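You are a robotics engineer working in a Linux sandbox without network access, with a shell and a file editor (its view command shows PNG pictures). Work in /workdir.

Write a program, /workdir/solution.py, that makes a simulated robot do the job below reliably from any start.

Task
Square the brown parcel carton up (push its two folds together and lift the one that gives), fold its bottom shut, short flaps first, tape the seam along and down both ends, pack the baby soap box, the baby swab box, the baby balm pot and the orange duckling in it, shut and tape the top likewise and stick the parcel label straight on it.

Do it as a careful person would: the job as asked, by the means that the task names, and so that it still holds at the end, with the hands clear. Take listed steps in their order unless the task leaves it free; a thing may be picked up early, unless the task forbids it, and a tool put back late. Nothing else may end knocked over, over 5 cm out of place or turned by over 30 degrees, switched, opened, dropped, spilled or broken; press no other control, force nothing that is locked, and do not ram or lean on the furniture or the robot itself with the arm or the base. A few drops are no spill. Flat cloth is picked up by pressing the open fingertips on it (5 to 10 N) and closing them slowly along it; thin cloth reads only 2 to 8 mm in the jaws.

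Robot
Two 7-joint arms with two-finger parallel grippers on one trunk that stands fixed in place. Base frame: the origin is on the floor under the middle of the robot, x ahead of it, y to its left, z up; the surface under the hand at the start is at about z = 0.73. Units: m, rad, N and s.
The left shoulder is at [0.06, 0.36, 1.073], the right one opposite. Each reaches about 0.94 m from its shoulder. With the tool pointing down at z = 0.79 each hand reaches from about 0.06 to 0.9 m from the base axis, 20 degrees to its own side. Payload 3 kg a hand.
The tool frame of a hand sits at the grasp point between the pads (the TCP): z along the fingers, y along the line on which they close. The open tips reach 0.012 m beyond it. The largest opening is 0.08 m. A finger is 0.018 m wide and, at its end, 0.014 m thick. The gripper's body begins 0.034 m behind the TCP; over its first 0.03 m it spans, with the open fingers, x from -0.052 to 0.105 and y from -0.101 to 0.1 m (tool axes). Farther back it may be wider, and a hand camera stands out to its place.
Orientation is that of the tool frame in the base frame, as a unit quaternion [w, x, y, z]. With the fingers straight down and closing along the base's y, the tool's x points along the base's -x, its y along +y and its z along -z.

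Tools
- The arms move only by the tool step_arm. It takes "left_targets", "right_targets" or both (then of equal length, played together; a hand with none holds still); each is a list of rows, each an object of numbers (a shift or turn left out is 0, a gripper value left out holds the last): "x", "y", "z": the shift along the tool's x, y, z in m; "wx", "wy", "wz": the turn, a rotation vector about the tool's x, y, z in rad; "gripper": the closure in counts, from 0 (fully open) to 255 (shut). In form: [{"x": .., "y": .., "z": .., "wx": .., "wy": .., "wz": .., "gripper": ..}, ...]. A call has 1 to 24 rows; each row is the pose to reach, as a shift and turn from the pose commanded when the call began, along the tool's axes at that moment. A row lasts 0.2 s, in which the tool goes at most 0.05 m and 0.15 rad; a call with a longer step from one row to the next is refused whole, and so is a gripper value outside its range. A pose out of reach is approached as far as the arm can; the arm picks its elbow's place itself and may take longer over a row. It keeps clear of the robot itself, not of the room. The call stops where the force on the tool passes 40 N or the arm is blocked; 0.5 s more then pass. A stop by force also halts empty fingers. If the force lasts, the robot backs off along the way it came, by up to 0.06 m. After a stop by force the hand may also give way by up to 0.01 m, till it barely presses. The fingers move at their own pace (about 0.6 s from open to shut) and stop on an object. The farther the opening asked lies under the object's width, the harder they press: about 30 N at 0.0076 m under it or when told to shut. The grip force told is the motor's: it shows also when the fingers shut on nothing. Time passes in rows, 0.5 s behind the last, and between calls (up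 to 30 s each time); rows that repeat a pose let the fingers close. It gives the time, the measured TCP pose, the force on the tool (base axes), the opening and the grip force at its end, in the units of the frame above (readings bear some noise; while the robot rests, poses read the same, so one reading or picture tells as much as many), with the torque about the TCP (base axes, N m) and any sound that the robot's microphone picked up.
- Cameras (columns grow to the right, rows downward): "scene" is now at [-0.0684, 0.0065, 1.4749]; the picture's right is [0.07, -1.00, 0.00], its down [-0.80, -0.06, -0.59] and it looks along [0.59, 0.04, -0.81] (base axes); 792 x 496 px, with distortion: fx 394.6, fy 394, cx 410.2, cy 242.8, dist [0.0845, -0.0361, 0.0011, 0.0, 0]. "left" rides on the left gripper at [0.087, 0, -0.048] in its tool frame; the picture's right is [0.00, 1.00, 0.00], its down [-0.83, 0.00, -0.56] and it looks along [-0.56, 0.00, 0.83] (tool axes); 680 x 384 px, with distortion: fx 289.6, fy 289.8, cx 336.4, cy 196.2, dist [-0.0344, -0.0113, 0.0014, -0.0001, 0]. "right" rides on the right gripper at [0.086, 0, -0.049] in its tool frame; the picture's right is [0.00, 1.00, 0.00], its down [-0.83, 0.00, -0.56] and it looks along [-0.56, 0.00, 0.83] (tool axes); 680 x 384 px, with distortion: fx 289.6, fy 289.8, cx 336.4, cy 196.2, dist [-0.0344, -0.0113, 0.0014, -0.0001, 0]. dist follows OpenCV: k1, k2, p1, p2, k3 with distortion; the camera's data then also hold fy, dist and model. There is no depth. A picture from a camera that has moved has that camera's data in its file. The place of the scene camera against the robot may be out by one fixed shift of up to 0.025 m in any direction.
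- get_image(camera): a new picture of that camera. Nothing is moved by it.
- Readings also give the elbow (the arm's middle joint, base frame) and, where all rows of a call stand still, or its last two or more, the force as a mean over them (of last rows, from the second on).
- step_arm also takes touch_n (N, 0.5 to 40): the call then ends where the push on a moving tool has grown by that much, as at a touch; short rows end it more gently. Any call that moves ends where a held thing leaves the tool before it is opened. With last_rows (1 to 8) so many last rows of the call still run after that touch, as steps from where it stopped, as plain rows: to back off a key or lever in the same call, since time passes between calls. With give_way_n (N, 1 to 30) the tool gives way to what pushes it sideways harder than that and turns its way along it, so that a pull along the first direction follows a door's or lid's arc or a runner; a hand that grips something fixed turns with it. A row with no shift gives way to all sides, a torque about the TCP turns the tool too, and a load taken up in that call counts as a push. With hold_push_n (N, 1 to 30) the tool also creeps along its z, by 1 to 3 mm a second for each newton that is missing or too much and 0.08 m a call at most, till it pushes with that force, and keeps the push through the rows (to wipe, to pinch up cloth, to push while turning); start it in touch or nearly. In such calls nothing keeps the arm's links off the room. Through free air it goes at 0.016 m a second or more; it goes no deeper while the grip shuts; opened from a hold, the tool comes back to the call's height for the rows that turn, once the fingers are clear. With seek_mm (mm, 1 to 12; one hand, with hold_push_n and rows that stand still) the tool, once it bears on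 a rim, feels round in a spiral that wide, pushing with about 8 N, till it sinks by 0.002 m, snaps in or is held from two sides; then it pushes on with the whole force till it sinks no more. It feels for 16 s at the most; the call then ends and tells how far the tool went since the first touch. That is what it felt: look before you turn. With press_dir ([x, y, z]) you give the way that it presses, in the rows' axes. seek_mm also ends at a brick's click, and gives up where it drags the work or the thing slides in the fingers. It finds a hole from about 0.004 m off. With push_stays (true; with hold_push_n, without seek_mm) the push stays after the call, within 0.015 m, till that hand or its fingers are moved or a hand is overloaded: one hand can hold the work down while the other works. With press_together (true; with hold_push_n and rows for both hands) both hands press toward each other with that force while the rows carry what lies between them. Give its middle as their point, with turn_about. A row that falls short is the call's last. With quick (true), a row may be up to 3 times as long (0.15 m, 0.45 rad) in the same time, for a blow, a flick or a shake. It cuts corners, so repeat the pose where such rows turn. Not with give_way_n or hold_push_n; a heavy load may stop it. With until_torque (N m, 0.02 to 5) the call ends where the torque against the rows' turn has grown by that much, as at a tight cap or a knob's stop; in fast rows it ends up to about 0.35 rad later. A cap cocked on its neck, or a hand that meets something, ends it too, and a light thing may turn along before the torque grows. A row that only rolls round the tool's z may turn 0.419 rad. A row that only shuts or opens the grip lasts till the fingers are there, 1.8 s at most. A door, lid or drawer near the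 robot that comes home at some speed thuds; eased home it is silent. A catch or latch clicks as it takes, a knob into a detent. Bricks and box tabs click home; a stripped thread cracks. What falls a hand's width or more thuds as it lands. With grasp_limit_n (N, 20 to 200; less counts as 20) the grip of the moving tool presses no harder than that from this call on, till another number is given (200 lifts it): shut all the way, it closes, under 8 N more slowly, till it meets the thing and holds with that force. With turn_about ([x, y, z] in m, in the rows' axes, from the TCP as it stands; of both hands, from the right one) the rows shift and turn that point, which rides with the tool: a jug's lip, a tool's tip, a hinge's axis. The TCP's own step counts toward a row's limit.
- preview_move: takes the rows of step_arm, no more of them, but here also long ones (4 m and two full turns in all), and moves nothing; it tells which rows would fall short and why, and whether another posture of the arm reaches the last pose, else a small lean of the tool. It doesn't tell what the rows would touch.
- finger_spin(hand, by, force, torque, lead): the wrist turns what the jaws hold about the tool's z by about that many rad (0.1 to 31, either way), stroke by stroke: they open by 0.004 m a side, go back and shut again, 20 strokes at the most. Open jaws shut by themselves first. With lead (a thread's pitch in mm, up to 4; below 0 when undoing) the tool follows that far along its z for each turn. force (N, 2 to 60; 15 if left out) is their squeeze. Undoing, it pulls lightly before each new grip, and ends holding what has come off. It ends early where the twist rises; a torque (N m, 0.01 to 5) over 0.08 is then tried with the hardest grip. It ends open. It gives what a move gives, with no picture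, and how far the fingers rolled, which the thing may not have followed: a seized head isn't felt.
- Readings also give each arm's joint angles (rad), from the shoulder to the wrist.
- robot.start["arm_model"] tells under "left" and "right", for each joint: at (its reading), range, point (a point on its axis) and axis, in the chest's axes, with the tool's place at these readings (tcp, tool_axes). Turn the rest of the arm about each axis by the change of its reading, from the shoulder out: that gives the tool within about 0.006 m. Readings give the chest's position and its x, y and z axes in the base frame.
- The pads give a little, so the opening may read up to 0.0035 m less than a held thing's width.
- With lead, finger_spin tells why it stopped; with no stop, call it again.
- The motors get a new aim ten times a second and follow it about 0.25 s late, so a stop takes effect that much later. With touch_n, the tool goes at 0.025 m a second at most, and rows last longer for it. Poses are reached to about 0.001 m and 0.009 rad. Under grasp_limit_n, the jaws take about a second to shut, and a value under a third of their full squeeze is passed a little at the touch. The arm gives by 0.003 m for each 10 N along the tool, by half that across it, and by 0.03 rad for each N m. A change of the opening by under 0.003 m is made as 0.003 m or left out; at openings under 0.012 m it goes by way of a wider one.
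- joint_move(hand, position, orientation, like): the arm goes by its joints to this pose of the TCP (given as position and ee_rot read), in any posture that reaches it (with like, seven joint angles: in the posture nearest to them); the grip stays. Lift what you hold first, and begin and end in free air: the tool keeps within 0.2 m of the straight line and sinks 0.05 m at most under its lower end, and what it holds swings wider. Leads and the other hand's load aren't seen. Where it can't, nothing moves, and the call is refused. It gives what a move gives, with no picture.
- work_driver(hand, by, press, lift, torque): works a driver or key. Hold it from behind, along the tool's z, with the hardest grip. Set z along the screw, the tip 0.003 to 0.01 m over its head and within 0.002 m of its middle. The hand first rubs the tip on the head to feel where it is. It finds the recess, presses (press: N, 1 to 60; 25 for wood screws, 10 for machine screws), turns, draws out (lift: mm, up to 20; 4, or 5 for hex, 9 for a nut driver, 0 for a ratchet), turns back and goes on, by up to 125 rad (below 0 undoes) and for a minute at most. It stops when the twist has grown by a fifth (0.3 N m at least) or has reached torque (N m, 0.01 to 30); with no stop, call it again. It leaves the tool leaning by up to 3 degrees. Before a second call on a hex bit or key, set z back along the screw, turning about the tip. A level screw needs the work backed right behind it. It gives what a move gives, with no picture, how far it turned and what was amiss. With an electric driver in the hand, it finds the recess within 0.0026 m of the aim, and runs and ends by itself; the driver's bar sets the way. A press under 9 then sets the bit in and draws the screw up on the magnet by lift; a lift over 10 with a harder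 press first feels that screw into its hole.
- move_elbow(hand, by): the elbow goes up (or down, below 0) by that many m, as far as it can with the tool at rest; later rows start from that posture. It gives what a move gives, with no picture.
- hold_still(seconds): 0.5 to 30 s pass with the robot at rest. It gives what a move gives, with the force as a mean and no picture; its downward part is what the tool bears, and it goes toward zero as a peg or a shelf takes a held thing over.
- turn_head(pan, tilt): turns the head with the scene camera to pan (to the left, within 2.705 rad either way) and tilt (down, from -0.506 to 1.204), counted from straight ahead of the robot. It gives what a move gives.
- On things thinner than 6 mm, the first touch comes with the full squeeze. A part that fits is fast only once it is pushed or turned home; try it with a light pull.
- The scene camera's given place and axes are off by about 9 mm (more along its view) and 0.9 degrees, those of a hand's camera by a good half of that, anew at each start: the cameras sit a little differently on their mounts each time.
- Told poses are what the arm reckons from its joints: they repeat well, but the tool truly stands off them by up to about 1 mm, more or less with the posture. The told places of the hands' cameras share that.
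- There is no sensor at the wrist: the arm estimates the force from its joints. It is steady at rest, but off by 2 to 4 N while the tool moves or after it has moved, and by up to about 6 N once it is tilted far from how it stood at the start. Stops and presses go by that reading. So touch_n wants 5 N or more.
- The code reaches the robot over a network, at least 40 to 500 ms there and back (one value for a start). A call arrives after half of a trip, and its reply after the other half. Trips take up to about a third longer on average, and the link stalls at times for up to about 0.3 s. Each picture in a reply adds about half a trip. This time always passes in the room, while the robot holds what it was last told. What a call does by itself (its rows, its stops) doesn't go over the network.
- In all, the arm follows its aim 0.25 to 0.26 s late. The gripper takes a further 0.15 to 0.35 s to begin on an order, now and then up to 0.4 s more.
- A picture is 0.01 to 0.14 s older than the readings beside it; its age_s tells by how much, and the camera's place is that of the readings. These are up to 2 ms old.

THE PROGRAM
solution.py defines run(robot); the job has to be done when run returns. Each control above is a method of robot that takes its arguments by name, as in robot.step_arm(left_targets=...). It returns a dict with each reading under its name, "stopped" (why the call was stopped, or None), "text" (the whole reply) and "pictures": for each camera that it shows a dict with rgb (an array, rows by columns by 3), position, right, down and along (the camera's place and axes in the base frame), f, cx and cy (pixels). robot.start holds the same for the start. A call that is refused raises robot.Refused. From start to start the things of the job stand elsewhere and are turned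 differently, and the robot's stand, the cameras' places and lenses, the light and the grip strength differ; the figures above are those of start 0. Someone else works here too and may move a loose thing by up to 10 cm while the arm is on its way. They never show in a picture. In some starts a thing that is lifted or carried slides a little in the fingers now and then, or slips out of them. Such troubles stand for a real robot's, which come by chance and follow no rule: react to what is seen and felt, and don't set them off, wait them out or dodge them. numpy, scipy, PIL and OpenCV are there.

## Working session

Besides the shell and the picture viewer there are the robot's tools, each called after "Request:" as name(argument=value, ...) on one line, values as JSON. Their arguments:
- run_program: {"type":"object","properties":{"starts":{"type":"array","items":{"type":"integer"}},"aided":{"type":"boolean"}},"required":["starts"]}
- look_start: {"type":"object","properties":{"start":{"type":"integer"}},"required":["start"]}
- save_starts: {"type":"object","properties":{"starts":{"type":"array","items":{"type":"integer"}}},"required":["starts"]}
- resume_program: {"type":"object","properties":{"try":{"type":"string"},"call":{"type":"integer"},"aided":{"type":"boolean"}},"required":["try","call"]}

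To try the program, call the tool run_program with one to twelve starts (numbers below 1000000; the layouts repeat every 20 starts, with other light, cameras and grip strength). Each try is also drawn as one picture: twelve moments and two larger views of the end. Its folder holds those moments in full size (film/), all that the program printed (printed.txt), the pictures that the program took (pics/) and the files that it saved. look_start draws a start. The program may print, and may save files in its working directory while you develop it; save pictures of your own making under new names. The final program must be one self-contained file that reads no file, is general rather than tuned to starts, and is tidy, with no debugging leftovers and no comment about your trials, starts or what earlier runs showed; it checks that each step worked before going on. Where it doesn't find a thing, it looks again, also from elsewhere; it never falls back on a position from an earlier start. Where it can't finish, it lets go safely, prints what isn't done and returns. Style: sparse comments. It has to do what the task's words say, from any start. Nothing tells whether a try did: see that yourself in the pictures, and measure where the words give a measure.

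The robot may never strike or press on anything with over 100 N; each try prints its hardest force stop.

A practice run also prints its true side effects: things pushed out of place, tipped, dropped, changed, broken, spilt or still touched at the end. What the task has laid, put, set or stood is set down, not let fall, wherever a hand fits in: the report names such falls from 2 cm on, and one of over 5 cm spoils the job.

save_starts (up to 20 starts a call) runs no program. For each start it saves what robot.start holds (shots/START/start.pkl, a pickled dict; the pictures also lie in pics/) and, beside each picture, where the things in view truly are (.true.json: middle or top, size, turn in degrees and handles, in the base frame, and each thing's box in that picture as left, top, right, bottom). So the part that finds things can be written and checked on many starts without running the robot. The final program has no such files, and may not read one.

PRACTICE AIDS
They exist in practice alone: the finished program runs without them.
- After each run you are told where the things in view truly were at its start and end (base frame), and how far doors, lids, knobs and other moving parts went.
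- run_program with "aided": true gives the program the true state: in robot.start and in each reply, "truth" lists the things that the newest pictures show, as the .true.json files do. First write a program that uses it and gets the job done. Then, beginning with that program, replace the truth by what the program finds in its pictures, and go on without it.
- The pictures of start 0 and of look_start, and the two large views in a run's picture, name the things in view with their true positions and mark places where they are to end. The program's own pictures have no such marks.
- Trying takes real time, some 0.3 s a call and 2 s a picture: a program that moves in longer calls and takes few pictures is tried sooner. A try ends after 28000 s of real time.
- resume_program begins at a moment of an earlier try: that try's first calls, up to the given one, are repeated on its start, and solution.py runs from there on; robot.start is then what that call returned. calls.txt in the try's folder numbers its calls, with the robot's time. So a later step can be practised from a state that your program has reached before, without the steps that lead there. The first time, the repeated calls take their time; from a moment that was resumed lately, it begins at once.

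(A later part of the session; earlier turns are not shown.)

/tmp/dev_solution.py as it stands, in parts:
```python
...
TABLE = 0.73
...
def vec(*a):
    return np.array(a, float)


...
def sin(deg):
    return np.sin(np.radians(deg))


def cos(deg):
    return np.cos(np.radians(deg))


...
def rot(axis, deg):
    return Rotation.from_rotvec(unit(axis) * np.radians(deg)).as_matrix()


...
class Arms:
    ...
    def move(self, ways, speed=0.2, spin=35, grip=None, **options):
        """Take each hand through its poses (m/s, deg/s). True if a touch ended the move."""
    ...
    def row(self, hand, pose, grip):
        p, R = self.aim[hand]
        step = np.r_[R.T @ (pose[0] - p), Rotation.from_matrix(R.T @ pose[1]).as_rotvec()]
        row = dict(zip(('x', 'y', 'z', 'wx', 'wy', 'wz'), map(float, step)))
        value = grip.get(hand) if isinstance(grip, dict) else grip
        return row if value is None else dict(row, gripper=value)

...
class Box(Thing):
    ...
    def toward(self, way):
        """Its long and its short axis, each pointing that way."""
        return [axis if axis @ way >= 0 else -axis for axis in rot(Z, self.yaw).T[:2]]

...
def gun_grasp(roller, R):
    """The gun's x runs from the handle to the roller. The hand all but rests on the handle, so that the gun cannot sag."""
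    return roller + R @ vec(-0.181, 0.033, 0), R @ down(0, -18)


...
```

```bash
cd /workdir && cp solution.py /tmp/dev_solution.py && cp old/final_124.py solution.py && wc -l solution.py && grep -n "def " src/c_job.py
```

```text
1672 solution.py
3:def together(*steps):
7:def gun_grasp(roller, R):
12:def clamp(point, axis, half, pitch, roll=0.0):
23:def hand_shape(pose, opening):
31:def open_carton(place, yaw):
35:def make_gifts():
50:def grasps(gift, to_pack=True):
65:def best_grasp(ways, columns, shift=0.0):
75:    def __init__(self, robot):
86:    def stages(self):
99:    def let_go(self):
120:    def plan(self):
139:        def first_clear(places):
152:    def obstacles(self, gifts):
160:    def lay_gun(self, pose):
176:    def take_gun(self):
187:    def put_gun(self, pose):
199:    def standing(self):
203:    def hemmed_in(self, gun):
210:    def tip_over(self, gun):
214:        def hand(up=0.0, angle=0.0):
230:    def drag(self, gun):
237:        def press(point, turn):
251:    def upend(self, gun):
256:        def hand(roller, yaw, angle, turn, lean=0.0):
275:    def square(self):
289:    def fetch(self, flat, fold):
292:        def touch(point, yaw, lift=0.0):
296:        def room(ends):
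310:    def break_open(self, flat):
314:        def pinch(angle, gap, lift=0.0):
321:        def span():
348:    def square_up(self, flat):
363:        def held(angle):
383:    def check_pinch(self, hand):
389:    def shut(self):
398:    def fold_shorts(self, box):
401:        def push(angle, up=0.0, out=0.0):
421:    def fold_longs(self, box):
426:        def hold(z, across=-0.006, tilt=12):
429:        def roll(angle, back=0.0):
434:        def push(angle, out=0.0, back=0.0):
462:    def open_up(self):
475:    def spread(self, box, ends):
478:        def push(angle, up=0.0, inward=0.0):
497:    def lead(self, box, spot):
502:        def pinch(f, back=0.0):
518:    def bring(self, box, yaw, spot, squeeze):
525:        def hands(x, y, axis, gap=-squeeze, lift=0.0):
547:    def turn_over(self):
557:    def flip(self, box):
582:    def seal(self):
594:    def ends_taped(self, box):
605:    def tape(self, box):
610:        def hold(z):
613:        def side_hold(z):
616:        def gun(x, z, lean, aside=0.0):
620:        def roll(*stops, speed=0.02, spin=17):
655:    def around(self, gift, place, yaw, but=None):
660:    def roomiest(self):
669:    def inside(self, gift):
676:    def pack(self, k):
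704:    def uncover(self, gift, box):
708:        def room(place):
717:    def make_room(self, gift, box, home, room):
741:    def take(self, gift, grasp, width):
759:    def set_down(self, pose, lift=0.22):
763:    def release(self, pose):
771:    def stick(self):
784:    def lay_label(self, middle, u):
789:        def pinch(point, way, pitch):
792:        def lay(x, z, pitch=57):
795:        def press(x, z, across=0.0):
798:        def bare(view, x):
```

```bash
cd /workdir && sed -n 1,22p src/c_job.py && sed -n 72,200p src/c_job.py
```

```text
def together(*steps):
    return {h: [step[h] for step in steps] for h in steps[0]}


def gun_grasp(roller, R):
    """The gun's x runs from the handle to the roller. The hand all but rests on the handle, so that the gun cannot sag."""
    return roller + R @ vec(-0.181, 0.033, 0), R @ down(0, -18)


def clamp(point, axis, half, pitch, roll=0.0):
    """Open fingertips on two opposite walls."""
    poses = {}
    for h, s in SIDE.items():
        n = s * rot(Z, axis) @ X
        up = rot(s * n, roll) @ Z
        R = frame(-n * cos(pitch) - up * sin(pitch), n * sin(pitch) - up * cos(pitch))
        poses[h] = point + n * (half + TIP * cos(pitch) + 0.009 * abs(sin(pitch))), R
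    return poses


class Job:
    """Each stage looks, and either finds its part done (True) or makes the next move toward that."""

    def __init__(self, robot):
        self.arms = Arms(robot)
        self.eyes = Eyes(self.arms)
        self.move, self.travel, self.find = self.arms.move, self.arms.travel, self.eyes.find
        self.flat, self.inverted, self.upright = Flat(), Box(0.1865), Box(0.1135)
        self.carton, self.gifts = self.flat, make_gifts()
        self.gun = Gun(vec(0.65, -0.55, 0))
        self.label = Thing('parcel label', 'left', lying_label(0.075), white, (0.65, 0.2, 0), (0.02, 0.02, 30), 0.01,
                           range(-80, 81, 20), [(-20, 0.08, 0.25)])
        self.armed, self.gun_fell, self.taken_from = False, False, None

    def stages(self):
        closing = (('fold the %s shut', self.shut), ('tape the %s', self.seal))
        return [('look over the table', self.plan),
                ('lay the tape gun aside', lambda: self.lay_gun(self.gun_park)),
                ('square the carton up', self.square),
                *[(words % 'bottom', stage) for words, stage in closing],
                ('turn the carton over', self.turn_over),
                ('open the top', self.open_up),
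                *[('pack the ' + gift.name, lambda k=k: self.pack(k)) for k, gift in enumerate(self.gifts)],
                *[(words % 'top', stage) for words, stage in closing],
                ('stick the label on', self.stick),
                ('put the tape gun back', lambda: self.lay_gun(self.gun_home))]

    def let_go(self):
        """Set down whatever is held and lift the hands away."""
        self.arms.wait()
        if self.armed and self.arms.opening('right') > 0.015:
            with suppress(Setback):
                self.arms.rise(['right'], 0.98, speed=0.08)
                self.put_gun(self.gun_park)
        if self.armed:
            self.gun.pose[:], self.gun_fell = (*self.arms.pose('right')[0][:2] + (0.22, 0), 0), True
        if self.taken_from and self.arms.opening('left') > 0.02:
            with suppress(Setback):
                self.set_down(self.taken_from)
        self.armed, self.taken_from = False, None
        for hand in SIDE:
            if self.arms.now[hand + '_grip_force'] > 5 and self.arms.opening(hand) > 0.002:
                with suppress(Setback):
                    self.move({hand: at_height(self.arms.aim[hand], TABLE + TIP)}, speed=0.025, touch_n=6)
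                self.arms.grip(hand, counts(self.arms.opening(hand) + 0.014))
        with suppress(Setback):
            self.arms.withdraw()

    def plan(self):
        """Find the things, and choose where to work: in reach of both arms, clear of the table's edge and the gifts."""
        views = self.eyes.survey()
        for thing in (self.flat, self.gun, self.label, *self.gifts):
            nearby = thing in self.gifts[1:]
            if nearby:
                thing.pose[:2] = self.gifts[0].pose[:2]
            pose, share = thing.match([v for v in views if v.camera == thing.hand], 0.2 if nearby else 0.3)
            if share > FOUND:
                thing.pose = pose
            else:
                self.find(thing)
        self.edge = 0.1 + border(views, vec(0.1, -0.15, TABLE), X, 0.35 * Y)
        end = -1.1 + border(views, vec(0.55, -1.1, TABLE), Y, 0.12 * X)
        middle, size, yaw = cv2.minAreaRect(np.float32([gift.pose[:2] for gift in self.gifts]))
        self.board = vec(*middle, 0), yaw, size[0] / 2 + 0.052, size[1] / 2 + 0.052, TABLE + BOARD, 0
        for gift in self.gifts:
            gift.board = self.board

        def first_clear(places):
            return next((p for p in places if clearance(p[None], [self.board]) > 0.15), places[-1])

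        self.spot = first_clear([vec(max(0.46, self.edge + 0.105), y, 0) for y in np.arange(-0.16, -0.32, -0.005)])
        self.tape_spot = first_clear([vec(0.06, -0.36, 0) + 0.455 * rot(Z, a) @ X for a in range(25, 5, -1)])
        self.flip_spot = vec(max(0.48, self.edge + 0.11), self.spot[1], 0)
        while clearance(self.flip_spot + block((-0.1, 0, 0.1), (0.1,), (0,)), [self.board]) < 0.1 and self.flip_spot[1] > -0.32:
            self.flip_spot[1] -= 0.01
        self.inverted.pose[:3] = *self.spot[:2], 90
        self.gun_home = self.gun.pose.copy()
        self.gun_park = vec(max(0.65, self.edge + 0.32), max(min(self.spot[1] - 0.5, self.gun_home[1]), end + 0.06), 0)
        return True

    def obstacles(self, gifts):
        """The feeder, its label and these gifts."""
        place, yaw = self.label.place, self.label.yaw
        return [(place + 0.026 * rot(Z, yaw) @ X, yaw, 0.06, 0.06, TABLE + 0.075, 0),
                (place, yaw, 0.057, 0.038, TABLE + 0.075, 0), *[gift.column() for gift in gifts]]

    # The tape gun

    def lay_gun(self, pose):
        gun = self.find(*self.gun.fallen()) if self.gun_fell else self.find(self.gun)
        if not gun.roll and np.linalg.norm(gun.pose[:2] - pose[:2]) < 0.015 and abs(wrap(gun.yaw - pose[2])) < 6:
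            self.gun_fell = False
            self.arms.rest()
            return True
        if abs(gun.roll) == 90:
            self.tip_over(gun)
        elif self.gun_fell and self.hemmed_in(gun):
            self.drag(gun)
        elif gun.roll:
            self.upend(gun)
        else:
            self.take_gun()
            self.put_gun(pose)

    def take_gun(self):
        gun = self.find(self.gun)
        grasp = gun_grasp(gun.place + (TABLE + 0.029) * Z, rot(Z, gun.yaw))
        self.travel({'right': shifted(grasp, 0.06 * Z)}, grip=70)
        self.eyes.confirm(gun, 'right')
        self.move({'right': grasp}, speed=0.06)
        if abs(self.arms.grip('right', SHUT) - 0.022) > 0.004:
            raise Setback('the gun is not in the hand')
        self.armed = True
        self.move({'right': shifted(grasp, 0.1 * Z)}, speed=0.08)

    def put_gun(self, pose):
        grasp = gun_grasp(vec(pose[0], pose[1], TABLE + 0.029), rot(Z, pose[2]))
        if self.gun_fell:
            beside = self.arms.aim['right'][0][1] < self.tape_spot[1] - 0.3
            self.arms.carry('right', shifted(grasp, 0.08 * Z), 0.85 if beside else CLEAR, speed=0.15)
        self.move({'right': shifted(grasp, 0.08 * Z)}, speed=0.2, spin=40)
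        self.move({'right': shifted(grasp, 0.018 * Z)}, speed=0.05)
        self.move({'right': shifted(grasp, 0.002 * Z)}, speed=0.02, touch_n=12)
        self.arms.grip('right', 70)
        self.gun.pose, self.armed = pose.copy(), False
        self.move({'right': shifted(grasp, 0.15 * Z)})

    def standing(self):
        box = self.carton
```

```bash
cd /workdir && sed -n 386,654p src/c_job.py
```

```text
    # Flaps

    def shut(self):
        box = self.find(self.carton)
        if min(box.shorts) < (45 if min(box.longs) < 30 else 20):
            self.fold_shorts(box)
        elif min(box.longs) < 30:
            self.fold_longs(box)
        else:
            return True

    def fold_shorts(self, box):
        """Crease both short flaps inward at once, so that the pushes cancel."""

        def push(angle, up=0.0, out=0.0):
            poses = {}
            for h, s in SIDE.items():
                e = s * box.toward(Y)[0]
                R = frame(-Z * cos(22) - e * sin(22), box.toward(-X)[1])
                touch = box.rim + e * (0.1065 - 0.048 * sin(angle) + 0.002 * cos(angle) + out)
                touch += Z * (-0.004 + 0.048 * cos(angle) + 0.002 * sin(angle) + up)
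                poses[h] = by_tips(touch + 0.052 * R[:, 1] * np.sign(R[:, 1] @ e), R)
            return poses

        splay = max(0, -min(box.shorts))
        out = 0.012 + 0.07 * sin(splay)
        self.travel(push(0, 0.03, out + 0.01), grip=OPEN)
        self.eyes.confirm(box, *SIDE)
        self.move(push(0, min(0, 0.0755 * cos(splay) - 0.062), out + 0.004), speed=0.1)
        self.move(together(*[push(a) for a in (0, 15, 30, 45, 60, 75, 90, 100, 106)]), speed=0.04)
        self.arms.wait(2)
        self.move(together(push(90), push(60), push(40, 0.01), push(0, 0.09, 0.08)), speed=0.1)
        box.shorts[:] = 63

    def fold_longs(self, box):
        """The right hand keeps the short flaps down while the left rolls one long flap in and pushes the other."""
        u, n = box.toward(-Y)[0], box.toward(X)[1]
        near, far = box.bend(-n), box.bend(n)

        def hold(z, across=-0.006, tilt=12):
            return by_tips(box.rim + across * n + z * Z, down(bearing(n), tilt))

        def roll(angle, back=0.0):
            radial = n * sin(angle) + Z * cos(angle)
            return (box.rim - 0.0765 * n - (0.096 + back) * u + 0.058 * radial,
                    frame(u * cos(8) - radial * sin(8), radial))

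        def push(angle, out=0.0, back=0.0):
            tips = box.rim + n * (0.076 - 0.06 * sin(angle) + (0.016 + out) * cos(angle)) - (0.085 + back) * u
            tips += Z * (0.06 * cos(angle) + (0.006 + out) * sin(angle))
            return by_tips(tips, frame(u * cos(20) - Z * sin(20), Z))

        self.arms.rise(['left'], CLEAR)
        self.arms.fly('left', at_height(roll(near, 0.1), CLEAR), (-0.3, 0.5, 0.9, 2.3, 1.6, 0.9, 0.4))
        self.travel({'right': hold(0.09)}, grip=OPEN)
        self.eyes.confirm(box, *SIDE)
        self.move({'right': hold(-0.006)}, speed=0.05)
        self.move({'left': [roll(near, 0.1), roll(near, 0.03)]}, grip=150)
        self.move({'left': roll(near)}, speed=0.05)
        self.arms.grip('left', SHUT)
        self.check_pinch('left')
        self.move({'left': [roll(a) for a in np.linspace(near, 50, 10)[1:]]}, spin=17)
        self.move({'right': [hold(0.04, 0.008), hold(0.09, 0.015)]}, speed=0.1)
        self.move({'left': [roll(a) for a in (55, 60, 65, 70)]}, spin=17)
        self.move({'right': [hold(0.06, -0.036, 0), hold(0.018, -0.036, 0)]}, speed=0.07)
        self.arms.grip('left', 225)
        self.move({'left': roll(70, 0.04)}, speed=0.05)
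        self.move({'right': hold(-0.005, -0.033, 0)}, speed=0.025)
        self.move({'left': [roll(70, 0.06), shifted(roll(70, 0.06), 0.05 * Z), shifted(push(far, 0.015, 0.06), 0.03 * Z),
                            push(far, 0.015, 0.04), push(far, 0.012)]}, grip=SHUT)
        self.move({'left': [push(a) for a in np.linspace(far, 90, 12)]}, speed=0.04)
        self.move({'right': hold(0.1, -0.05, 0), 'left': push(40, 0.015)}, speed=0.08)
        self.move({'left': [push(40, 0.015, 0.08), shifted(push(40, 0.015, 0.12), 0.12 * Z)]})
        box.pose[4:] = 87, 87, 48, 48

    def open_up(self):
        """Bend the flaps outward, so that a hand fits in, and set the carton across the robot."""
        box = self.find(self.upright)
        self.pack_spot = self.roomiest()
        if max(box.longs) > -25 and abs(wrap(box.yaw, 0, 180)) < 45:
            self.spread(box, ends=False)
        elif abs(wrap(box.yaw + 90, 0, 180)) > 6 or np.linalg.norm(box.place - self.pack_spot) > 0.02:
            self.lead(box, self.pack_spot)
        elif max(box.shorts) > -25:
            self.spread(box, ends=True)
        else:
            return True

    def spread(self, box, ends):
        half, hinge = (0.1065, box.rim - 0.004 * Z) if ends else (0.0765, box.rim)

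        def push(angle, up=0.0, inward=0.0):
            poses = {}
            for h, s in SIDE.items():
                n = s * box.toward(Y)[0 if ends else 1]
                R = frame(-n * sin(30) - Z * cos(30), n)
                off = 0.002 + inward
                touch = hinge + n * (half + 0.058 * sin(angle) - off * cos(angle))
                poses[h] = by_tips(touch + Z * (0.058 * cos(angle) + off * sin(angle) + up) - 0.009 * R[:, 0], R)
            return poses

        self.travel(push(0, 0.05, 0.016), grip=SHUT)
        self.eyes.confirm(box, *SIDE)
        self.move(together(push(0, 0, 0.016), push(10, 0, 0.006), *[push(a) for a in (25, 40, 55, 70, 82)]), speed=0.05)
        self.arms.wait(2)
        self.move(together(push(55), push(35, 0, 0.005), push(20, 0.08)), speed=0.1)
        (box.shorts if ends else box.longs)[:] = -42

    # Turning the carton

    def lead(self, box, spot):
        """Lead the open carton by a short flap till it lies across the robot."""
        yaw0 = wrap(box.yaw, -45, 180)
        bend = box.bend(rot(Z, yaw0) @ X)

        def pinch(f, back=0.0):
            Q = rot(Z, yaw0 + (-90 - yaw0) * f)
            flap = Q @ rot(Y, -bend)
            hinge = box.rim + (spot - box.place) * f + Q @ vec(0.1065, 0, -0.004)
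            return hinge + (0.056 + back) * flap @ Z, flap @ down(90)

        self.travel({'right': pinch(0, 0.04)}, grip=110)
        self.eyes.confirm(box, 'right')
        self.move({'right': pinch(0)}, speed=0.08)
        self.arms.grip('right', SHUT)
        self.check_pinch('right')
        self.move({'right': [pinch(f, 0.001) for f in np.linspace(0, 1, 10)]}, speed=0.05, spin=20)
        self.arms.grip('right', 110)
        self.move({'right': pinch(1, 0.08)})
        box.pose[:3] = *spot[:2], box.yaw - 90 - yaw0

    def bring(self, box, yaw, spot, squeeze):
        """True if the shut carton stands there; else slide it there between the hands, held by its long walls."""
        way = spot - box.place
        along, across = (way @ axis for axis in box.toward(way))
        if abs(wrap(box.yaw - yaw, 0, 180)) < 4 and max(along, across) < 0.012:
            return True

        def hands(x, y, axis, gap=-squeeze, lift=0.0):
            return clamp(vec(x, y, box.rim[2] - 0.022 + lift), axis, 0.0785 + gap, 72)

        # The fingers slip along the walls, so it is pushed across itself only: once before the turn and once after.
        first, last = wrap(box.yaw + 90, 130, 180), wrap(yaw + 90, 130, 180)
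        slant = first if abs(first - last) > 25 or along < 0.008 else last + 40
        before, after = rot(Z, slant) @ X, rot(Z, last) @ X
        aside = np.cross(way, after)[2] / sin(last - slant) if abs(slant - last) > 25 else 0
        middle = box.place + np.clip(aside, -0.07, 0.07) * (1 if slant == first else 0.75) * before
        end = middle + (spot - middle) @ after * after
        stops = np.array([(*p[:2], axis) for p, axis in ((box.place, first), (box.place, slant), (middle, slant),
                                                         (middle, last), (end, last))])
        self.travel(hands(*stops[0], 0.025, 0.04), height=box.rim[2] + 0.08, grip=OPEN)
        self.eyes.confirm(box, *SIDE)
        self.move(hands(*stops[0], 0.012), speed=0.1)
        with self.arms.clamping():
            self.move(hands(*stops[0]), speed=0.025)
            self.move(together(*[hands(*stop) for a, b in zip(stops, stops[1:])
                                 for stop in np.linspace(a, b, 2 + int(abs(b[2] - a[2]) / 7))[1:]]), speed=0.05, spin=18)
        self.move(together(hands(*stops[-1], 0.02), hands(*stops[-1], 0.03, 0.08)), speed=0.1)
        box.pose[:3] = *end[:2], box.yaw + last - first

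    def turn_over(self):
        box = self.find(self.carton)
        if box is self.upright:
            if box.shows(tape_brown, box.seam(self.inverted.height - box.height)) < 0.7:
                return True
            self.carton = self.inverted
            raise Setback('the taped side is still up')
        if self.bring(box, 0, self.flip_spot, 0.004):
            self.flip(box)

    def flip(self, box):
        """Clamp the long walls and roll the carton over onto its taped bottom."""
        start, axis = box.place + (TABLE + 0.102) * Z, wrap(box.yaw + 90, 90, 180)
        air, end = self.flip_spot + (TABLE + 0.19) * Z, self.flip_spot + (TABLE + 0.0875) * Z
        squeeze = 0.0785 - 0.0065
        above = clamp(box.place + 1.06 * Z, axis, 0.14, 12)
        self.arms.rise(SIDE, 1.06)
        self.arms.fly('left', above['left'], (0.3, 0.2, 0.2, 2.4, 2.1, 1.3, -2.9))
        self.arms.fly('right', above['right'], (-0.3, 0.1, 0, 2.5, 1.2, 1.6, -2.9))
        self.move(clamp(start + 0.08 * Z, axis, 0.11, 12), grip=OPEN)
        self.eyes.confirm(box, *SIDE)
        self.move(clamp(start, axis, 0.092, 12))
        with self.arms.clamping(lowest=end[2]):
            self.move(clamp(start, axis, squeeze, 12), speed=0.015)
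            self.move(together(clamp(start + 0.03 * Z, axis, squeeze, 12), clamp(air, 90, squeeze, 12)), speed=0.07)
            self.move(together(*[clamp(air, 90, squeeze, 12 - 24 * a / 180, a) for a in range(15, 181, 15)]), spin=28)
            self.move(clamp(end + 0.015 * Z, 90, squeeze, -12, 180), speed=0.08)
            self.move(clamp(end, 90, squeeze, -12, 180), speed=0.015)
        self.move(together(clamp(end + 0.002 * Z, 90, 0.1, -12, 180), clamp(end + 0.12 * Z, 90, 0.13, -12, 180),
                           clamp(end + 0.28 * Z, 90, 0.2, -12, 180)), speed=0.12)
        self.carton, self.upright.pose = self.upright, vec(*self.flip_spot[:2], 0, 90, 0, 0, 0, 0)
        self.arms.rest()

    # Tape

    def seal(self):
        box = self.find(self.carton)
        if self.gun_fell:
            self.lay_gun(self.gun_park)
            return False
        if min(box.longs) > 62 and box.shows(tape_brown, box.seam()) > 0.7 and self.ends_taped(box):
            return True
        if self.bring(box, azimuth('right', self.tape_spot) + 5, self.tape_spot, 0.002):
            self.take_gun()
            self.tape(box)
            self.put_gun(self.gun_park)

    def ends_taped(self, box):
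        """Up to both edges and down the walls. The tape is glossy and may not show from one side."""
        brink = box.patch((-0.003, 0, 0.003), (-0.008, 0, 0.008), (0.002,))
        leg = box.patch((0,), (-0.008, 0, 0.008), np.linspace(-0.035, -0.008, 7))
        for out in (box.toward(-X)[0], box.toward(X)[0]):
            views = (self.eyes.look(hand, box.rim + 0.109 * out, bearing(-out) + turn, 0.14, height)
                     for hand, turn, height in (('right', -35, 0.22), ('left', 15, 0.17)))
            if box.shows(tape_brown, brink + 0.1 * out) < 0.6 or all(v.share(tape_brown, leg + 0.109 * out) < 0.65 for v in views):
                return False
        return True

    def tape(self, box):
        """Up the far end, along the seam and down the near end, the left hand holding the flaps."""
        u = box.toward(X)[0]
        n, top, slide = np.cross(Z, u), box.rim + 0.002 * Z, 0.0

        def hold(z):
            return by_tips(top - 0.085 * u + z * Z, rot(u, -4) @ down(bearing(u)))

        def side_hold(z):
            return by_tips(top + 0.062 * n + (z + 0.005) * Z, frame(-n * sin(30) - Z * cos(30), n))

        def gun(x, z, lean, aside=0.0):
            handle = Z * cos(lean) - u * sin(lean)
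            return gun_grasp(top + x * u + z * Z - aside * n + slide * handle, np.column_stack([-handle, np.cross(n, handle), -n]))

        def roll(*stops, speed=0.02, spin=17):
            self.move({'right': [gun(*stop) for stop in stops]}, speed, spin)

        self.travel({'left': hold(0.07)}, grip=50)
        self.eyes.confirm(box, 'left')
        self.move({'left': hold(-0.008)}, speed=0.04)
        roll((0.05, 0.02, 0, 0.25), (0.15, 0.02, -5, 0.1), (0.14, -0.02, -10), speed=0.18, spin=40)
        roll((0.13, -0.048, -18), speed=0.08, spin=35)
        free, width = self.arms.force('right'), self.arms.opening('right')
        roll((0.108, -0.048, -18), speed=0.025)
        # In a weak grip the gun gives instead of the arm, and it presses only while it is pushed ever farther in.
        more = np.interp((self.arms.pose('right')[0] - self.arms.aim['right'][0]) @ u, (0.004, 0.009), (0.012, 0.001))
        roll((0.108 - more, -0.008, -18), (0.111, 0.003, -15), speed=0.025, spin=25)
        for slide in (0, 0.008, 0.016, 0.024):
            roll((0.112, 0.014, -10), (0.106, 0.019, 2), (0.098, 0.015, 12), (0.085, 0.013, 14), speed=0.025, spin=25)
            if self.arms.opening('right') < width + 0.0006:
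                break
        else:
            raise Setback('the roller is caught at the edge')
        self.move({'left': hold(0.02)}, speed=0.04)
        self.move({'left': [shifted(hold(0.07), 0.1 * n), side_hold(0.06), side_hold(0.008)]}, grip=OPEN)
        self.move({'left': side_hold(-0.008)}, speed=0.025)
        for x in (0.05, 0, -0.05, -0.1):
            top += np.clip(0.00035 * (self.arms.force('right')[2] - free[2] - 8), -0.003, 0.003) * Z
            roll((x, 0.012, 15), speed=0.03)
        roll((-0.108, 0.011, 18), (-0.114, 0.010, 20), (-0.120, 0.008, 25), (-0.131, 0.001, 35), (-0.132, -0.018, 55))
        roll((-0.122, -0.018, 55), (-0.119, -0.028, 55), (more / 2 - 0.118, -0.054, 55))
        roll((-0.13, -0.054, 55), (-0.145, -0.05, 45), (-0.155, -0.04, 30), (-0.16, 0, 15), (-0.17, 0.04, 10))
        self.move({'left': side_hold(0.02)}, speed=0.03)
        self.move({'left': shifted(side_hold(0.15), 0.15 * n)})
        roll((-0.1, 0.04, 10, 0.22), speed=0.2, spin=35)
        box.pose[4:] = 90

    # Packing
```

```bash
cd /workdir && grep -v confirm runs/125_start231/full.txt | head -60; ls runs/125_start231 | head -40; cat dev/tp.py; cat dev/ez.py
```

```text
== 0 look over the table call 0 t=0
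  survey carton 0.336 -0.356 48 3 err -0 1 0 1
  survey gun 0.599 -0.592 -2 err -0 2 1
  survey label 0.623 0.174 -20 err -1 0 -0
  survey soap 0.387 0.243 145 err -2 1 1
  survey swab 0.438 0.114 155 err -1 1 1
  survey pot 0.344 0.166 -1 err -2 0 0
  survey duckling 0.480 0.190 170 err -2 1 -0
  plan {'edge': 0.234, 'spot': [0.46, -0.16, 0.0], 'tape_spot': [0.472, -0.168, 0.0], 'flip_spot': [0.48, -0.16, 0.0], 'gun_home': [0.599, -0.592, -2.447], 'gun_park': [0.65, -0.66, 0.0]}
== 1 lay the tape gun aside call 29 t=53
  32 find gun 0.599 -0.592 -3 err -1 1 0 share 0.98
== 1 lay the tape gun aside call 44 t=84
  48 find gun 0.651 -0.661 -0 err -1 -1 -0 share 0.99
== 2 square the carton up call 50 t=94
  57 find carton 0.336 -0.355 48 2 err 0 1 -0 0 share 0.85
== 2 square the carton up call 65 t=124
  75 find carton 0.278 -0.168 2 3 share 0.81
== 2 square the carton up call 92 t=177
  102 find carton 0.277 -0.166 1 22 err -1 2 -1 1 share 0.87
== 2 square the carton up call 123 t=253
  130 find carton 0.461 -0.162 91 88 -1 -0 1 0 err -0 1 1 -1 -1 -0 1 0 share 0.81
== 3 fold the bottom shut call 130 t=268
== 3 fold the bottom shut call 139 t=290
  146 find carton 0.461 -0.161 90 88 62 64 -0 -0 err -0 0 0 -1 -1 0 1 -0 share 0.82
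== 3 fold the bottom shut call 166 t=351
  172 find carton 0.469 -0.158 89 88 87 82 46 54 err -0 1 1 -1 0 -5 1 2 share 0.84
== 4 tape the bottom call 172 t=366
== 4 tape the bottom call 181 t=390
  188 find carton 0.452 -0.180 30 88 85 84 49 60 err 1 -0 0 -2 -2 -4 4 8 share 0.73
== 4 tape the bottom call 198 t=427
  205 find carton 0.468 -0.171 30 88 83 84 54 59 err -1 0 -0 -1 -4 -3 9 7 share 0.74
  208 find gun 0.651 -0.660 0 err -1 -0 0 share 0.99
== 4 tape the bottom call 248 t=560
  255 find carton 0.467 -0.170 29 90 90 89 92 87 err -1 -1 -1 1 0 -1 3 -3 share 0.79
  266 find gun 0.657 -0.660 0 err -1 0 0 share 0.99
== 4 tape the bottom call 304 t=701
calls.txt
film
film.png
full.txt
log.jsonl
pics
printed.txt
solution.py
state_0_0.pkl
state_1_29.pkl
state_1_44.pkl
state_2_123.pkl
state_2_50.pkl
state_2_65.pkl
state_2_92.pkl
state_3_130.pkl
state_3_139.pkl
state_3_166.pkl
state_4_172.pkl
state_4_181.pkl
state_4_198.pkl
state_4_248.pkl
state_4_304.pkl
"""tp.py RUNGLOB: the taping passes in the carton's true frame"""
import sys,glob,json
src=open('/workdir/src/a_core.py').read(); exec(src)
sh=open('/workdir/src/shadow.py').read(); exec(sh[sh.index('def _box_pose'):sh.index('def _true_pose')])
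N=int(sys.argv[1])
for d in [d for p in sys.argv[2:] for d in sorted(glob.glob('/workdir/runs/'+p))]:
    L=[json.loads(l) for l in open(d+'/log.jsonl')]; T={}; k=0; o=[]
    for e in L:
        T.update(e['T']); fn=e['at'].split('>')[-1]
        if not fn.startswith(('tape:','roll:')) or e['m']!='step_arm':
            if fn.startswith('put_gun') and o: print(d.split('/')[-1][4:],*o,sep=' | '); o=[];k=0
            continue
        k+=1
        b=_box_pose(T); u=rot(Z,b[2])@X; u*=np.sign(u[0]); n=np.cross(Z,u); top=vec(b[0],b[1],TABLE+(0.1135 if T['c']['centre'][2]<0.82 else 0.1865)+0.002)
        p,q,_,op,F,*G=e['tool']['right']; R=Rotation.from_quat(q[1:]+q[:1]).as_matrix()@down(0,-18).T; r=vec(*p)-R@vec(-0.181,0.033,0)
        if k==1: b0=top
        if np.linalg.norm(r-top)<0.17 and len(o)<N:
            if not o: F0=vec(*F)
            o.append('%d r %.1f %.1f %.1f F %.0f %.0f c %.1f%s op %.1f %s'%(e['n'],(r-top)@u*1e3,(r-top)@n*1e3,(r-top)[2]*1e3,(F-F0)@u,(F-F0)[2],(top-b0)@u*1e3,'' if 'c' in e['T'] else '?',op*1e3,G))
"""ez.py RUN...: zoomed pictures of the tape's ends"""
import sys,json,glob,cv2,numpy as np
sys.path.insert(0,'/workdir/dev')
from pic import pic
o=[]
for run in [d.split('/')[-1] for p in sys.argv[1:] for d in sorted(glob.glob('/workdir/runs/'+p))]:
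    L=[json.loads(l) for l in open('/workdir/runs/%s/log.jsonl'%run)]; T={}
    for d in L:
        T.update(d['T'])
        if d['m']=='get_image' and 'ends_taped' in d['at']:
            f=pic(run,d['n']); J=json.load(open(f[:-3]+'json')); c=T['c']; y=np.radians(c['yaw']); u=np.array([np.cos(y),np.sin(y),0]); n=np.array([-u[1],u[0],0]); up=c['centre'][2]<0.82
            m=np.array(c['centre'])+0.0765*n*(-1 if up else 1)+[0,0,0.03]; e=np.array(J['position']); m=m+0.108*u*np.sign((e-m)@u)
            q=np.array([J['right'],J['down'],J['along']])@(m-e); px=np.array([J['cx'],J['cy']])+J['f']*q[:2]/q[2]; h=int(0.085*J['f']/q[2])
            im=cv2.getRectSubPix(cv2.imread(f),(2*h,2*h),tuple(map(float,px))); im=cv2.resize(im,(200,200),interpolation=cv2.INTER_CUBIC); im=np.uint8(255*(im/255.)**0.65)
            cv2.putText(im,'%s %d'%(run[9:],d['n']),(4,14),0,.5,(0,255,255),1); o.append(im)
C=min(8,len(o)); o+=[o[0]*0]*(-len(o)%C)
cv2.imwrite('/tmp/ez.png',np.vstack([np.hstack(o[i:i+C]) for i in range(0,len(o),C)]))
```

```bash
cd /workdir && python3 dev/tp.py 14 125_start231 | tr '|' '\n'; python3 dev/ez.py 125_start231; cat runs/125_start231/printed.txt | tail
```

```text
start231 
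 220 r 142.3 0.0 -20.7 F 0 0 c -0.9 op 22.1 [20.1] 
 221 r 131.4 -1.0 -49.0 F -0 1 c -0.9 op 22.1 [20.3] 
 222 r 112.7 0.2 -49.4 F 6 -1 c -0.6 op 22.9 [20.0] 
 223 r 112.4 0.1 2.1 F 2 -1 c -0.6 op 22.9 [20.2] 
 224 r 101.4 -2.1 16.0 F 5 1 c -0.1 op 22.8 [20.1] 
 225 r 88.7 -0.4 13.7 F 6 2 c -0.1 op 24.1 [19.5] 
 226 r 111.0 -1.6 22.4 F 3 1 c -0.1 op 22.1 [20.2] 
 227 r 82.7 -0.2 20.0 F 3 3 c -0.1 op 22.1 [20.0] 
 228 r 82.6 -2.1 21.4 F 1 7 c 0.3 op 22.1 [19.8] 
 229 r 82.9 -1.9 21.0 F 2 7 c 0.3 op 22.1 [20.1] 
 230 r 83.5 -2.1 20.9 F 3 6 c -0.2 op 22.1 [20.1] 
 231 r 48.7 -0.4 19.3 F 4 7 c -0.2 op 22.1 [20.1] 
 232 r -0.5 -0.1 19.1 F 3 8 c -0.2 op 22.1 [19.8] 
 233 r -49.3 -0.5 19.1 F 4 11 c -0.2 op 22.1 [20.0]
start231 
 278 r 139.2 -1.6 -20.4 F 0 0 c 0.4 op 22.1 [20.1] 
 279 r 129.2 -0.1 -47.9 F -0 -0 c 0.4 op 22.1 [19.8] 
 280 r 111.2 -0.3 -49.3 F 5 2 c 0.4 op 22.9 [19.8] 
 281 r 111.3 -0.9 2.8 F 1 -0 c 0.4 op 22.9 [20.2] 
 282 r 96.4 -0.1 16.7 F 3 6 c 0.4 op 22.1 [20.1] 
 283 r 86.3 -0.5 16.5 F 4 11 c 0.4 op 22.1 [19.9] 
 284 r 86.5 -1.3 16.4 F 4 12 c 0.0 op 22.1 [19.9] 
 285 r 86.1 -1.5 16.4 F 1 12 c 0.0 op 22.1 [20.2] 
 286 r 86.2 -1.0 16.4 F 1 12 c -0.5 op 22.1 [20.1] 
 287 r 50.9 0.1 16.3 F 2 10 c 0.4 op 22.1 [19.8] 
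 288 r 0.2 1.0 16.2 F 2 8 c 0.4 op 22.1 [19.9] 
 289 r -50.6 2.1 16.2 F 3 7 c 0.4 op 22.1 [20.4] 
 290 r -100.2 2.9 16.3 F 3 8 c 0.4 op 22.1 [19.4] 
 291 r -129.5 3.9 4.8 F 1 0 c 0.4 op 22.1 [20.3]
```

View /tmp/ez.png

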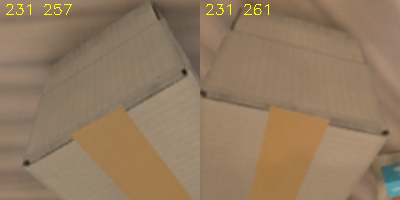

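```bash
cd /workdir && python3 dev/tp.py 40 125_start231 | tr '|' '\n' | awk 'NR>14 && NR<23 || NR>35'; sed -n 1,250p src/a_core.py | grep -n "def \|class " ; cat mk.sh; cat src/shadow.py | sed -n 95,140p
```

```text
 233 r -49.3 -0.5 19.1 F 4 11 c -0.2 op 22.1 [20.0] 
 234 r -100.2 0.0 19.2 F 3 9 c -0.2 op 22.1 [20.1] 
 235 r -132.3 -0.1 7.1 F 1 2 c -0.2 op 22.1 [20.2] 
 236 r -138.7 -0.1 -15.6 F 0 1 c -0.4 op 22.1 [20.2] 
 237 r -120.6 -0.2 -52.5 F -3 3 c -0.4 op 22.8 [20.3] 
 238 r -158.1 -0.1 -34.6 F 0 -2 c -0.4 op 22.6 [19.9]
start231 
 278 r 139.2 -1.6 -20.4 F 0 0 c 0.4 op 22.1 [20.1] 
 292 r -134.0 3.7 -15.6 F 1 3 c 0.4 op 22.1 [19.8] 
 293 r -115.3 4.4 -53.5 F -4 2 c 0.4 op 23.4 [19.9] 
 294 r -155.6 5.2 -37.5 F -1 -1 c 0.4 op 23.1 [20.2]
27:class Setback(Exception):
31:class Slip(Setback):
35:class NoWay(Setback):
39:def vec(*a):
43:def unit(v):
47:def sin(deg):
51:def cos(deg):
55:def bearing(v):
59:def wrap(deg, about=0.0, period=360.0):
63:def rot(axis, deg):
67:def frame(z, x):
73:def down(yaw, tilt=0.0):
78:def by_tips(point, R):
82:def shifted(pose, by):
86:def at_height(pose, z):
90:def counts(opening):
94:def yaw_and_lean(R):
100:def azimuth(hand, p):
104:def wrist_roll(hand, pose):
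109:def easier_half(hand, point, yaw):
114:def posture(hand, pose):
126:def within_reach(hand, pose, nearest=0.0):
131:class Arms:
134:    def __init__(self, robot):
139:    def pose(self, hand):
143:    def force(self, hand):
146:    def opening(self, hand):
149:    def wait(self, seconds=0.5):
152:    def grip(self, hand, value, limit=200):
158:    def move(self, ways, speed=0.2, spin=35, grip=None, **options):
188:    def row(self, hand, pose, grip):
195:    def rise(self, hands, height, **options):
200:    def carry(self, hand, pose, height, **options):
209:    def travel(self, goals, height=CLEAR, grip=None, **options):
223:    def fly(self, hand, pose, like=None):
238:    def clamping(self, lowest=np.inf):
250:    def withdraw(self):
#!/bin/bash
# mk.sh FIRST LAST MAXSET [STATE.pkl]     or: mk.sh final
cd /workdir
if [ "$1" = final ]; then cat src/a_core.py src/b_see.py src/c_job.py src/d_run.py > solution.py
else
  ST=None; BASE=0
  if [ -n "$4" ]; then ST="'$(base64 -w0 $4)'"; BASE=$(basename $4 .pkl | cut -d_ -f3); echo "resume at call $BASE"; fi
  { cat src/a_core.py src/b_see.py src/c_job.py src/d_run.py src/shadow.py; echo "FIRST, LAST, MAXSET, BASE = $1, $2, $3, $BASE"; echo "STATE = $ST"; echo "HOOK = '$(echo "$HOOK" | base64 -w0)'"; } > solution.py
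fi
python3 -m py_compile solution.py
    Eyes.find, Eyes.confirm = find2, confirm2
    job = Job(robot)
    if STATE:
        st = pickle.loads(base64.b64decode(STATE))
        for k, t in things().items(): t.pose = st['poses'][k]
        job.carton = things()[st['carton']]; job.eyes.errors = st['errors']; job.__dict__.update(st['attrs'])
        job.board = (*job.board, 0)[:6]
        for g in job.gifts: g.pose, g.board = g.pose[:3], job.board
    exec(base64.b64decode(HOOK).decode(), dict(globals(), job=job))
    let_go = job.let_go; setbacks = [0]

    def let_go2():
        say('    at', S['n'], ' '.join('%s:%d' % (f.name, f.lineno) for f in traceback.extract_tb(sys.exc_info()[2])[1:]), loud=True)
        setbacks[0] += 1
        if setbacks[0] > MAXSET: job.eyes.snap('left'); job.eyes.snap('right'); raise KeyboardInterrupt
        let_go()
    job.let_go = let_go2
    stages = job.stages()
    try:
        for k, (what, stage) in list(enumerate(stages))[FIRST:LAST + 1]:
            def step():
                pickle.dump(state(), open('state_%d_%d.pkl' % (k, S['n']), 'wb'))
                say('== %d %s call %d t=%.0f' % (k, what, S['n'], job.arms.now['time_s']))
                S['k'] = S.get('k', 0) + 1
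                if S['k'] > getattr(job, 'steps', 999): raise KeyboardInterrupt
                return stage()
            if not carry_out(job, what, step):
                print('Not done:', what, 'call', S['n']); return
            if k == 0:
                for t in things().values():
                    if not isinstance(t, Box): say('  survey', _err(t, S['T']))
                say('  plan', {k: np.round(getattr(job, k), 3).tolist() for k in 'edge spot tape_spot flip_spot gun_home gun_park'.split()})
        print('done', LAST, 'call', S['n'], 't=%.0f' % job.arms.now['time_s'])
    except KeyboardInterrupt:
        pass
```

```bash
cd /workdir && sed -n '/^class Arms/,$p' src/a_core.py; cat src/d_run.py
```

```text
class Arms:
    """Moves in the base frame. A pose is (position, rotation matrix)."""

    def __init__(self, robot):
        self.robot = robot
        self.now = robot.start
        self.aim = {h: self.pose(h) for h in SIDE}

    def pose(self, hand):
        w, x, y, z = self.now[hand + '_ee_rot']
        return vec(*self.now[hand + '_position']), Rotation.from_quat([x, y, z, w]).as_matrix()

    def force(self, hand):
        return vec(*self.now[hand + '_wrist_force'])

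    def opening(self, hand):
        return self.now[hand + '_opening']

    def wait(self, seconds=0.5):
        self.now = self.robot.hold_still(seconds=seconds)

    def grip(self, hand, value, limit=200):
        self.now = self.robot.step_arm(**{hand + '_targets': [{'gripper': value}] * 2}, grasp_limit_n=limit)
        if self.now['stopped']:
            self.aim[hand] = self.pose(hand)
        return self.opening(hand)

    def move(self, ways, speed=0.2, spin=35, grip=None, **options):
        """Take each hand through its poses (m/s, deg/s). True if a touch ended the move."""
        ways = {h: w if isinstance(w, list) else [w] for h, w in ways.items()}
        rows = {h: [] for h in ways}
        last = dict(self.aim)
        for poses in zip(*ways.values()):
            steps = {h: (p - last[h][0], Rotation.from_matrix(last[h][1].T @ R).as_rotvec())
                     for h, (p, R) in zip(ways, poses)}
            seconds = max(max(np.linalg.norm(d) / speed, np.linalg.norm(r) / np.radians(spin))
                          for d, r in steps.values())
            n = max(1, int(np.ceil(seconds / 0.2 - 1e-6)))
            for h, (d, r) in steps.items():
                p, R = last[h]
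                rows[h] += [(p + d * i / n, R @ Rotation.from_rotvec(r * i / n).as_matrix()) for i in range(1, n + 1)]
                last[h] = rows[h][-1]
        for first in range(0, len(next(iter(rows.values()))), 24):
            part = {h: r[first:first + 24] for h, r in rows.items()}
            targets = {h + '_targets': [self.row(h, pose, grip) for pose in r] for h, r in part.items()}
            self.now = self.robot.step_arm(**targets, **options)
            short = 'out of reach' in self.now['text']
            for h in ways:
                self.aim[h] = self.pose(h) if short or self.now['stopped'] else part[h][-1]
            if short:
                raise Setback(next(line for line in self.now['text'].split('\n') if 'out of reach' in line))
            if self.now['stopped']:
                if 'touch_n' in options and 'as was asked' in self.now['stopped']:
                    return True
                raise (Slip if 'left the tool' in self.now['stopped'] else Setback)(self.now['stopped'])
        return False

    def row(self, hand, pose, grip):
        p, R = self.aim[hand]
        step = np.r_[R.T @ (pose[0] - p), Rotation.from_matrix(R.T @ pose[1]).as_rotvec()]
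        row = dict(zip(('x', 'y', 'z', 'wx', 'wy', 'wz'), map(float, step)))
        value = grip.get(hand) if isinstance(grip, dict) else grip
        return row if value is None else dict(row, gripper=value)

    def rise(self, hands, height, **options):
        low = {h: within_reach(h, at_height(self.aim[h], height)) for h in hands if self.aim[h][0][2] < height - 0.002}
        if low:
            self.move(low, **options)

    def carry(self, hand, pose, height, **options):
        """Up to height, across without winding the wrist past its stops, and down onto pose."""
        self.rise([hand], height, **options)
        (p0, R0), (p1, R1) = self.aim[hand], at_height(pose, max(height, pose[0][2]))
        (y0, lean0), (y1, lean1) = yaw_and_lean(R0), yaw_and_lean(R1)
        y0, y1 = (azimuth(hand, p) + SIDE[hand] * wrist_roll(hand, (p, R)) for p, R in ((p0, R0), (p1, R1)))
        self.move({hand: [(p0 + (p1 - p0) * f, Rotation.from_rotvec(lean0 + (lean1 - lean0) * f).as_matrix()
                           @ down(y0 + (y1 - y0) * f)) for f in np.linspace(0, 1, 7)[1:]] + [pose]}, **options)

    def travel(self, goals, height=CLEAR, grip=None, **options):
        """Empty hands: up to height, across by the joints, and down onto the goals."""
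        self.rise(goals, height)
        for hand in sorted(goals, key=lambda h: SIDE[h] * self.aim[h][0][1] - 0.17 * (h == 'right')):
            goal = goals[hand]
            above = within_reach(hand, at_height(goal, max(height, goal[0][2])))
            try:
                self.fly(hand, above)
            except NoWay:
                self.carry(hand, above, height)
                self.fly(hand, above)
        if grip is not None or any(np.linalg.norm(goal[0] - self.aim[h][0]) > 0.001 for h, goal in goals.items()):
            self.move(goals, grip=grip, **options)

    def fly(self, hand, pose, like=None):
        """Go by the joints, through free air, into the posture nearest to like (elbow up if left out)."""
        turn = -SIDE[hand] * np.radians(azimuth(hand, pose[0]))
        like = like or (turn, 0, 0, 2.2, 0, 1.0, np.radians(wrist_roll(hand, pose)))
        x, y, z, w = map(float, Rotation.from_matrix(pose[1]).as_quat())
        try:
            self.now = self.robot.joint_move(hand=hand, position=[float(c) for c in pose[0]],
                                             orientation=[w, x, y, z], like=[float(q) for q in like])
        except self.robot.Refused as refusal:
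            raise NoWay(str(refusal))
        self.aim[hand] = self.pose(hand) if self.now['stopped'] else pose
        if self.now['stopped']:
            raise Setback(self.now['stopped'])

    @contextmanager
    def clamping(self, lowest=np.inf):
        """The hands hold something between them. After a setback they set it down and move apart."""
        try:
            yield
        except Setback:
            left, right = (self.aim[h][0] for h in SIDE)
            if left[2] > lowest:
                self.move({h: shifted(self.aim[h], (lowest - left[2]) * Z) for h in SIDE}, speed=0.025, touch_n=8)
            apart = 0.035 * unit((left - right) * (1, 1, 0))
            self.move({h: shifted(self.aim[h], s * apart) for h, s in SIDE.items()}, speed=0.03)
            raise

    def withdraw(self):
        """Lift both hands away from wherever they are, first apart if one arm lies under the other."""
        try:
            self.rise(SIDE, CLEAR, speed=0.1)
        except Setback as setback:
            if 'other arm' in str(setback):
                self.move({h: shifted(self.aim[h], 0.12 * s * Y) for h, s in SIDE.items()}, speed=0.1)
        self.rest()

    def rest(self, *hands):
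        """Lift the hands away to the sides."""
        goals = {h: (vec(0.42, 0.5 if h == 'left' else -0.62, 1.12), down(0)) for h in hands or SIDE}
        self.travel({h: g for h, g in goals.items() if np.linalg.norm(g[0] - self.aim[h][0]) > 0.01})


def carry_out(job, what, stage):
    setbacks = 0
    for _ in range(16):
        try:
            if stage():
                return True
        except Exception as setback:
            print('While trying to %s: %s' % (what, setback))
            setbacks += 1
            job.let_go()
            if setbacks == PATIENCE:
                break
    return False


def run(robot):
    job = Job(robot)
    stages = job.stages()
    for k, (what, stage) in enumerate(stages):
        if not carry_out(job, what, stage):
            job.let_go()
            print('Not done:', '; '.join(what for what, _ in stages[k:]))
            return
    print('The parcel is packed, taped and labelled.')
```

```bash
cd /workdir && cat > /tmp/hook.py <<'EOF'
import types
def tape(self, box):
    u0 = box.toward(X)[0]
    def gun(top, u, x, z, lean, aside=0.0):
        n = np.cross(Z, u)
        handle = Z * cos(lean) - u * sin(lean)
        return gun_grasp(top + x * u + z * Z - aside * n, np.column_stack([-handle, np.cross(n, handle), -n]))
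    top0 = box.rim + 0.002 * Z
    self.move({'right': [gun(top0, u0, *s) for s in ((0.05, 0.02, 0, 0.25), (0.15, 0.02, -5, 0.1), (0.14, -0.02, -10))]}, 0.18, 40)
    print(self.arms.now['right_joint angles'], self.arms.now['right_elbow'])
    for H in (0.1885, 0.1155):
        for dist in (0.455, 0.43):
            for du in (5, -5):
                u = rot(Z, 25 + du) @ X
                top = vec(0.06, -0.36, TABLE + H) + dist * rot(Z, 25) @ X
                out = []
                for lean in (-18, -25, -32, -40, -48):
                    rows = [self.arms.row('right', gun(top, u, x, -0.048, lean), None) for x in (0.125,)]
                    r = self.arms.robot.preview_move(right_targets=rows)
                    out.append('%d: %s' % (lean, r['text'][:110].replace('\n', ' ')))
                print(H, dist, du, *out, sep='\n   ')
    raise KeyboardInterrupt
job.tape = types.MethodType(tape, job)
EOF
HOOK="$(cat /tmp/hook.py)" ./mk.sh 4 4 3 runs/125_start231/state_4_198.pkl
```

```text
resume at call 198
```

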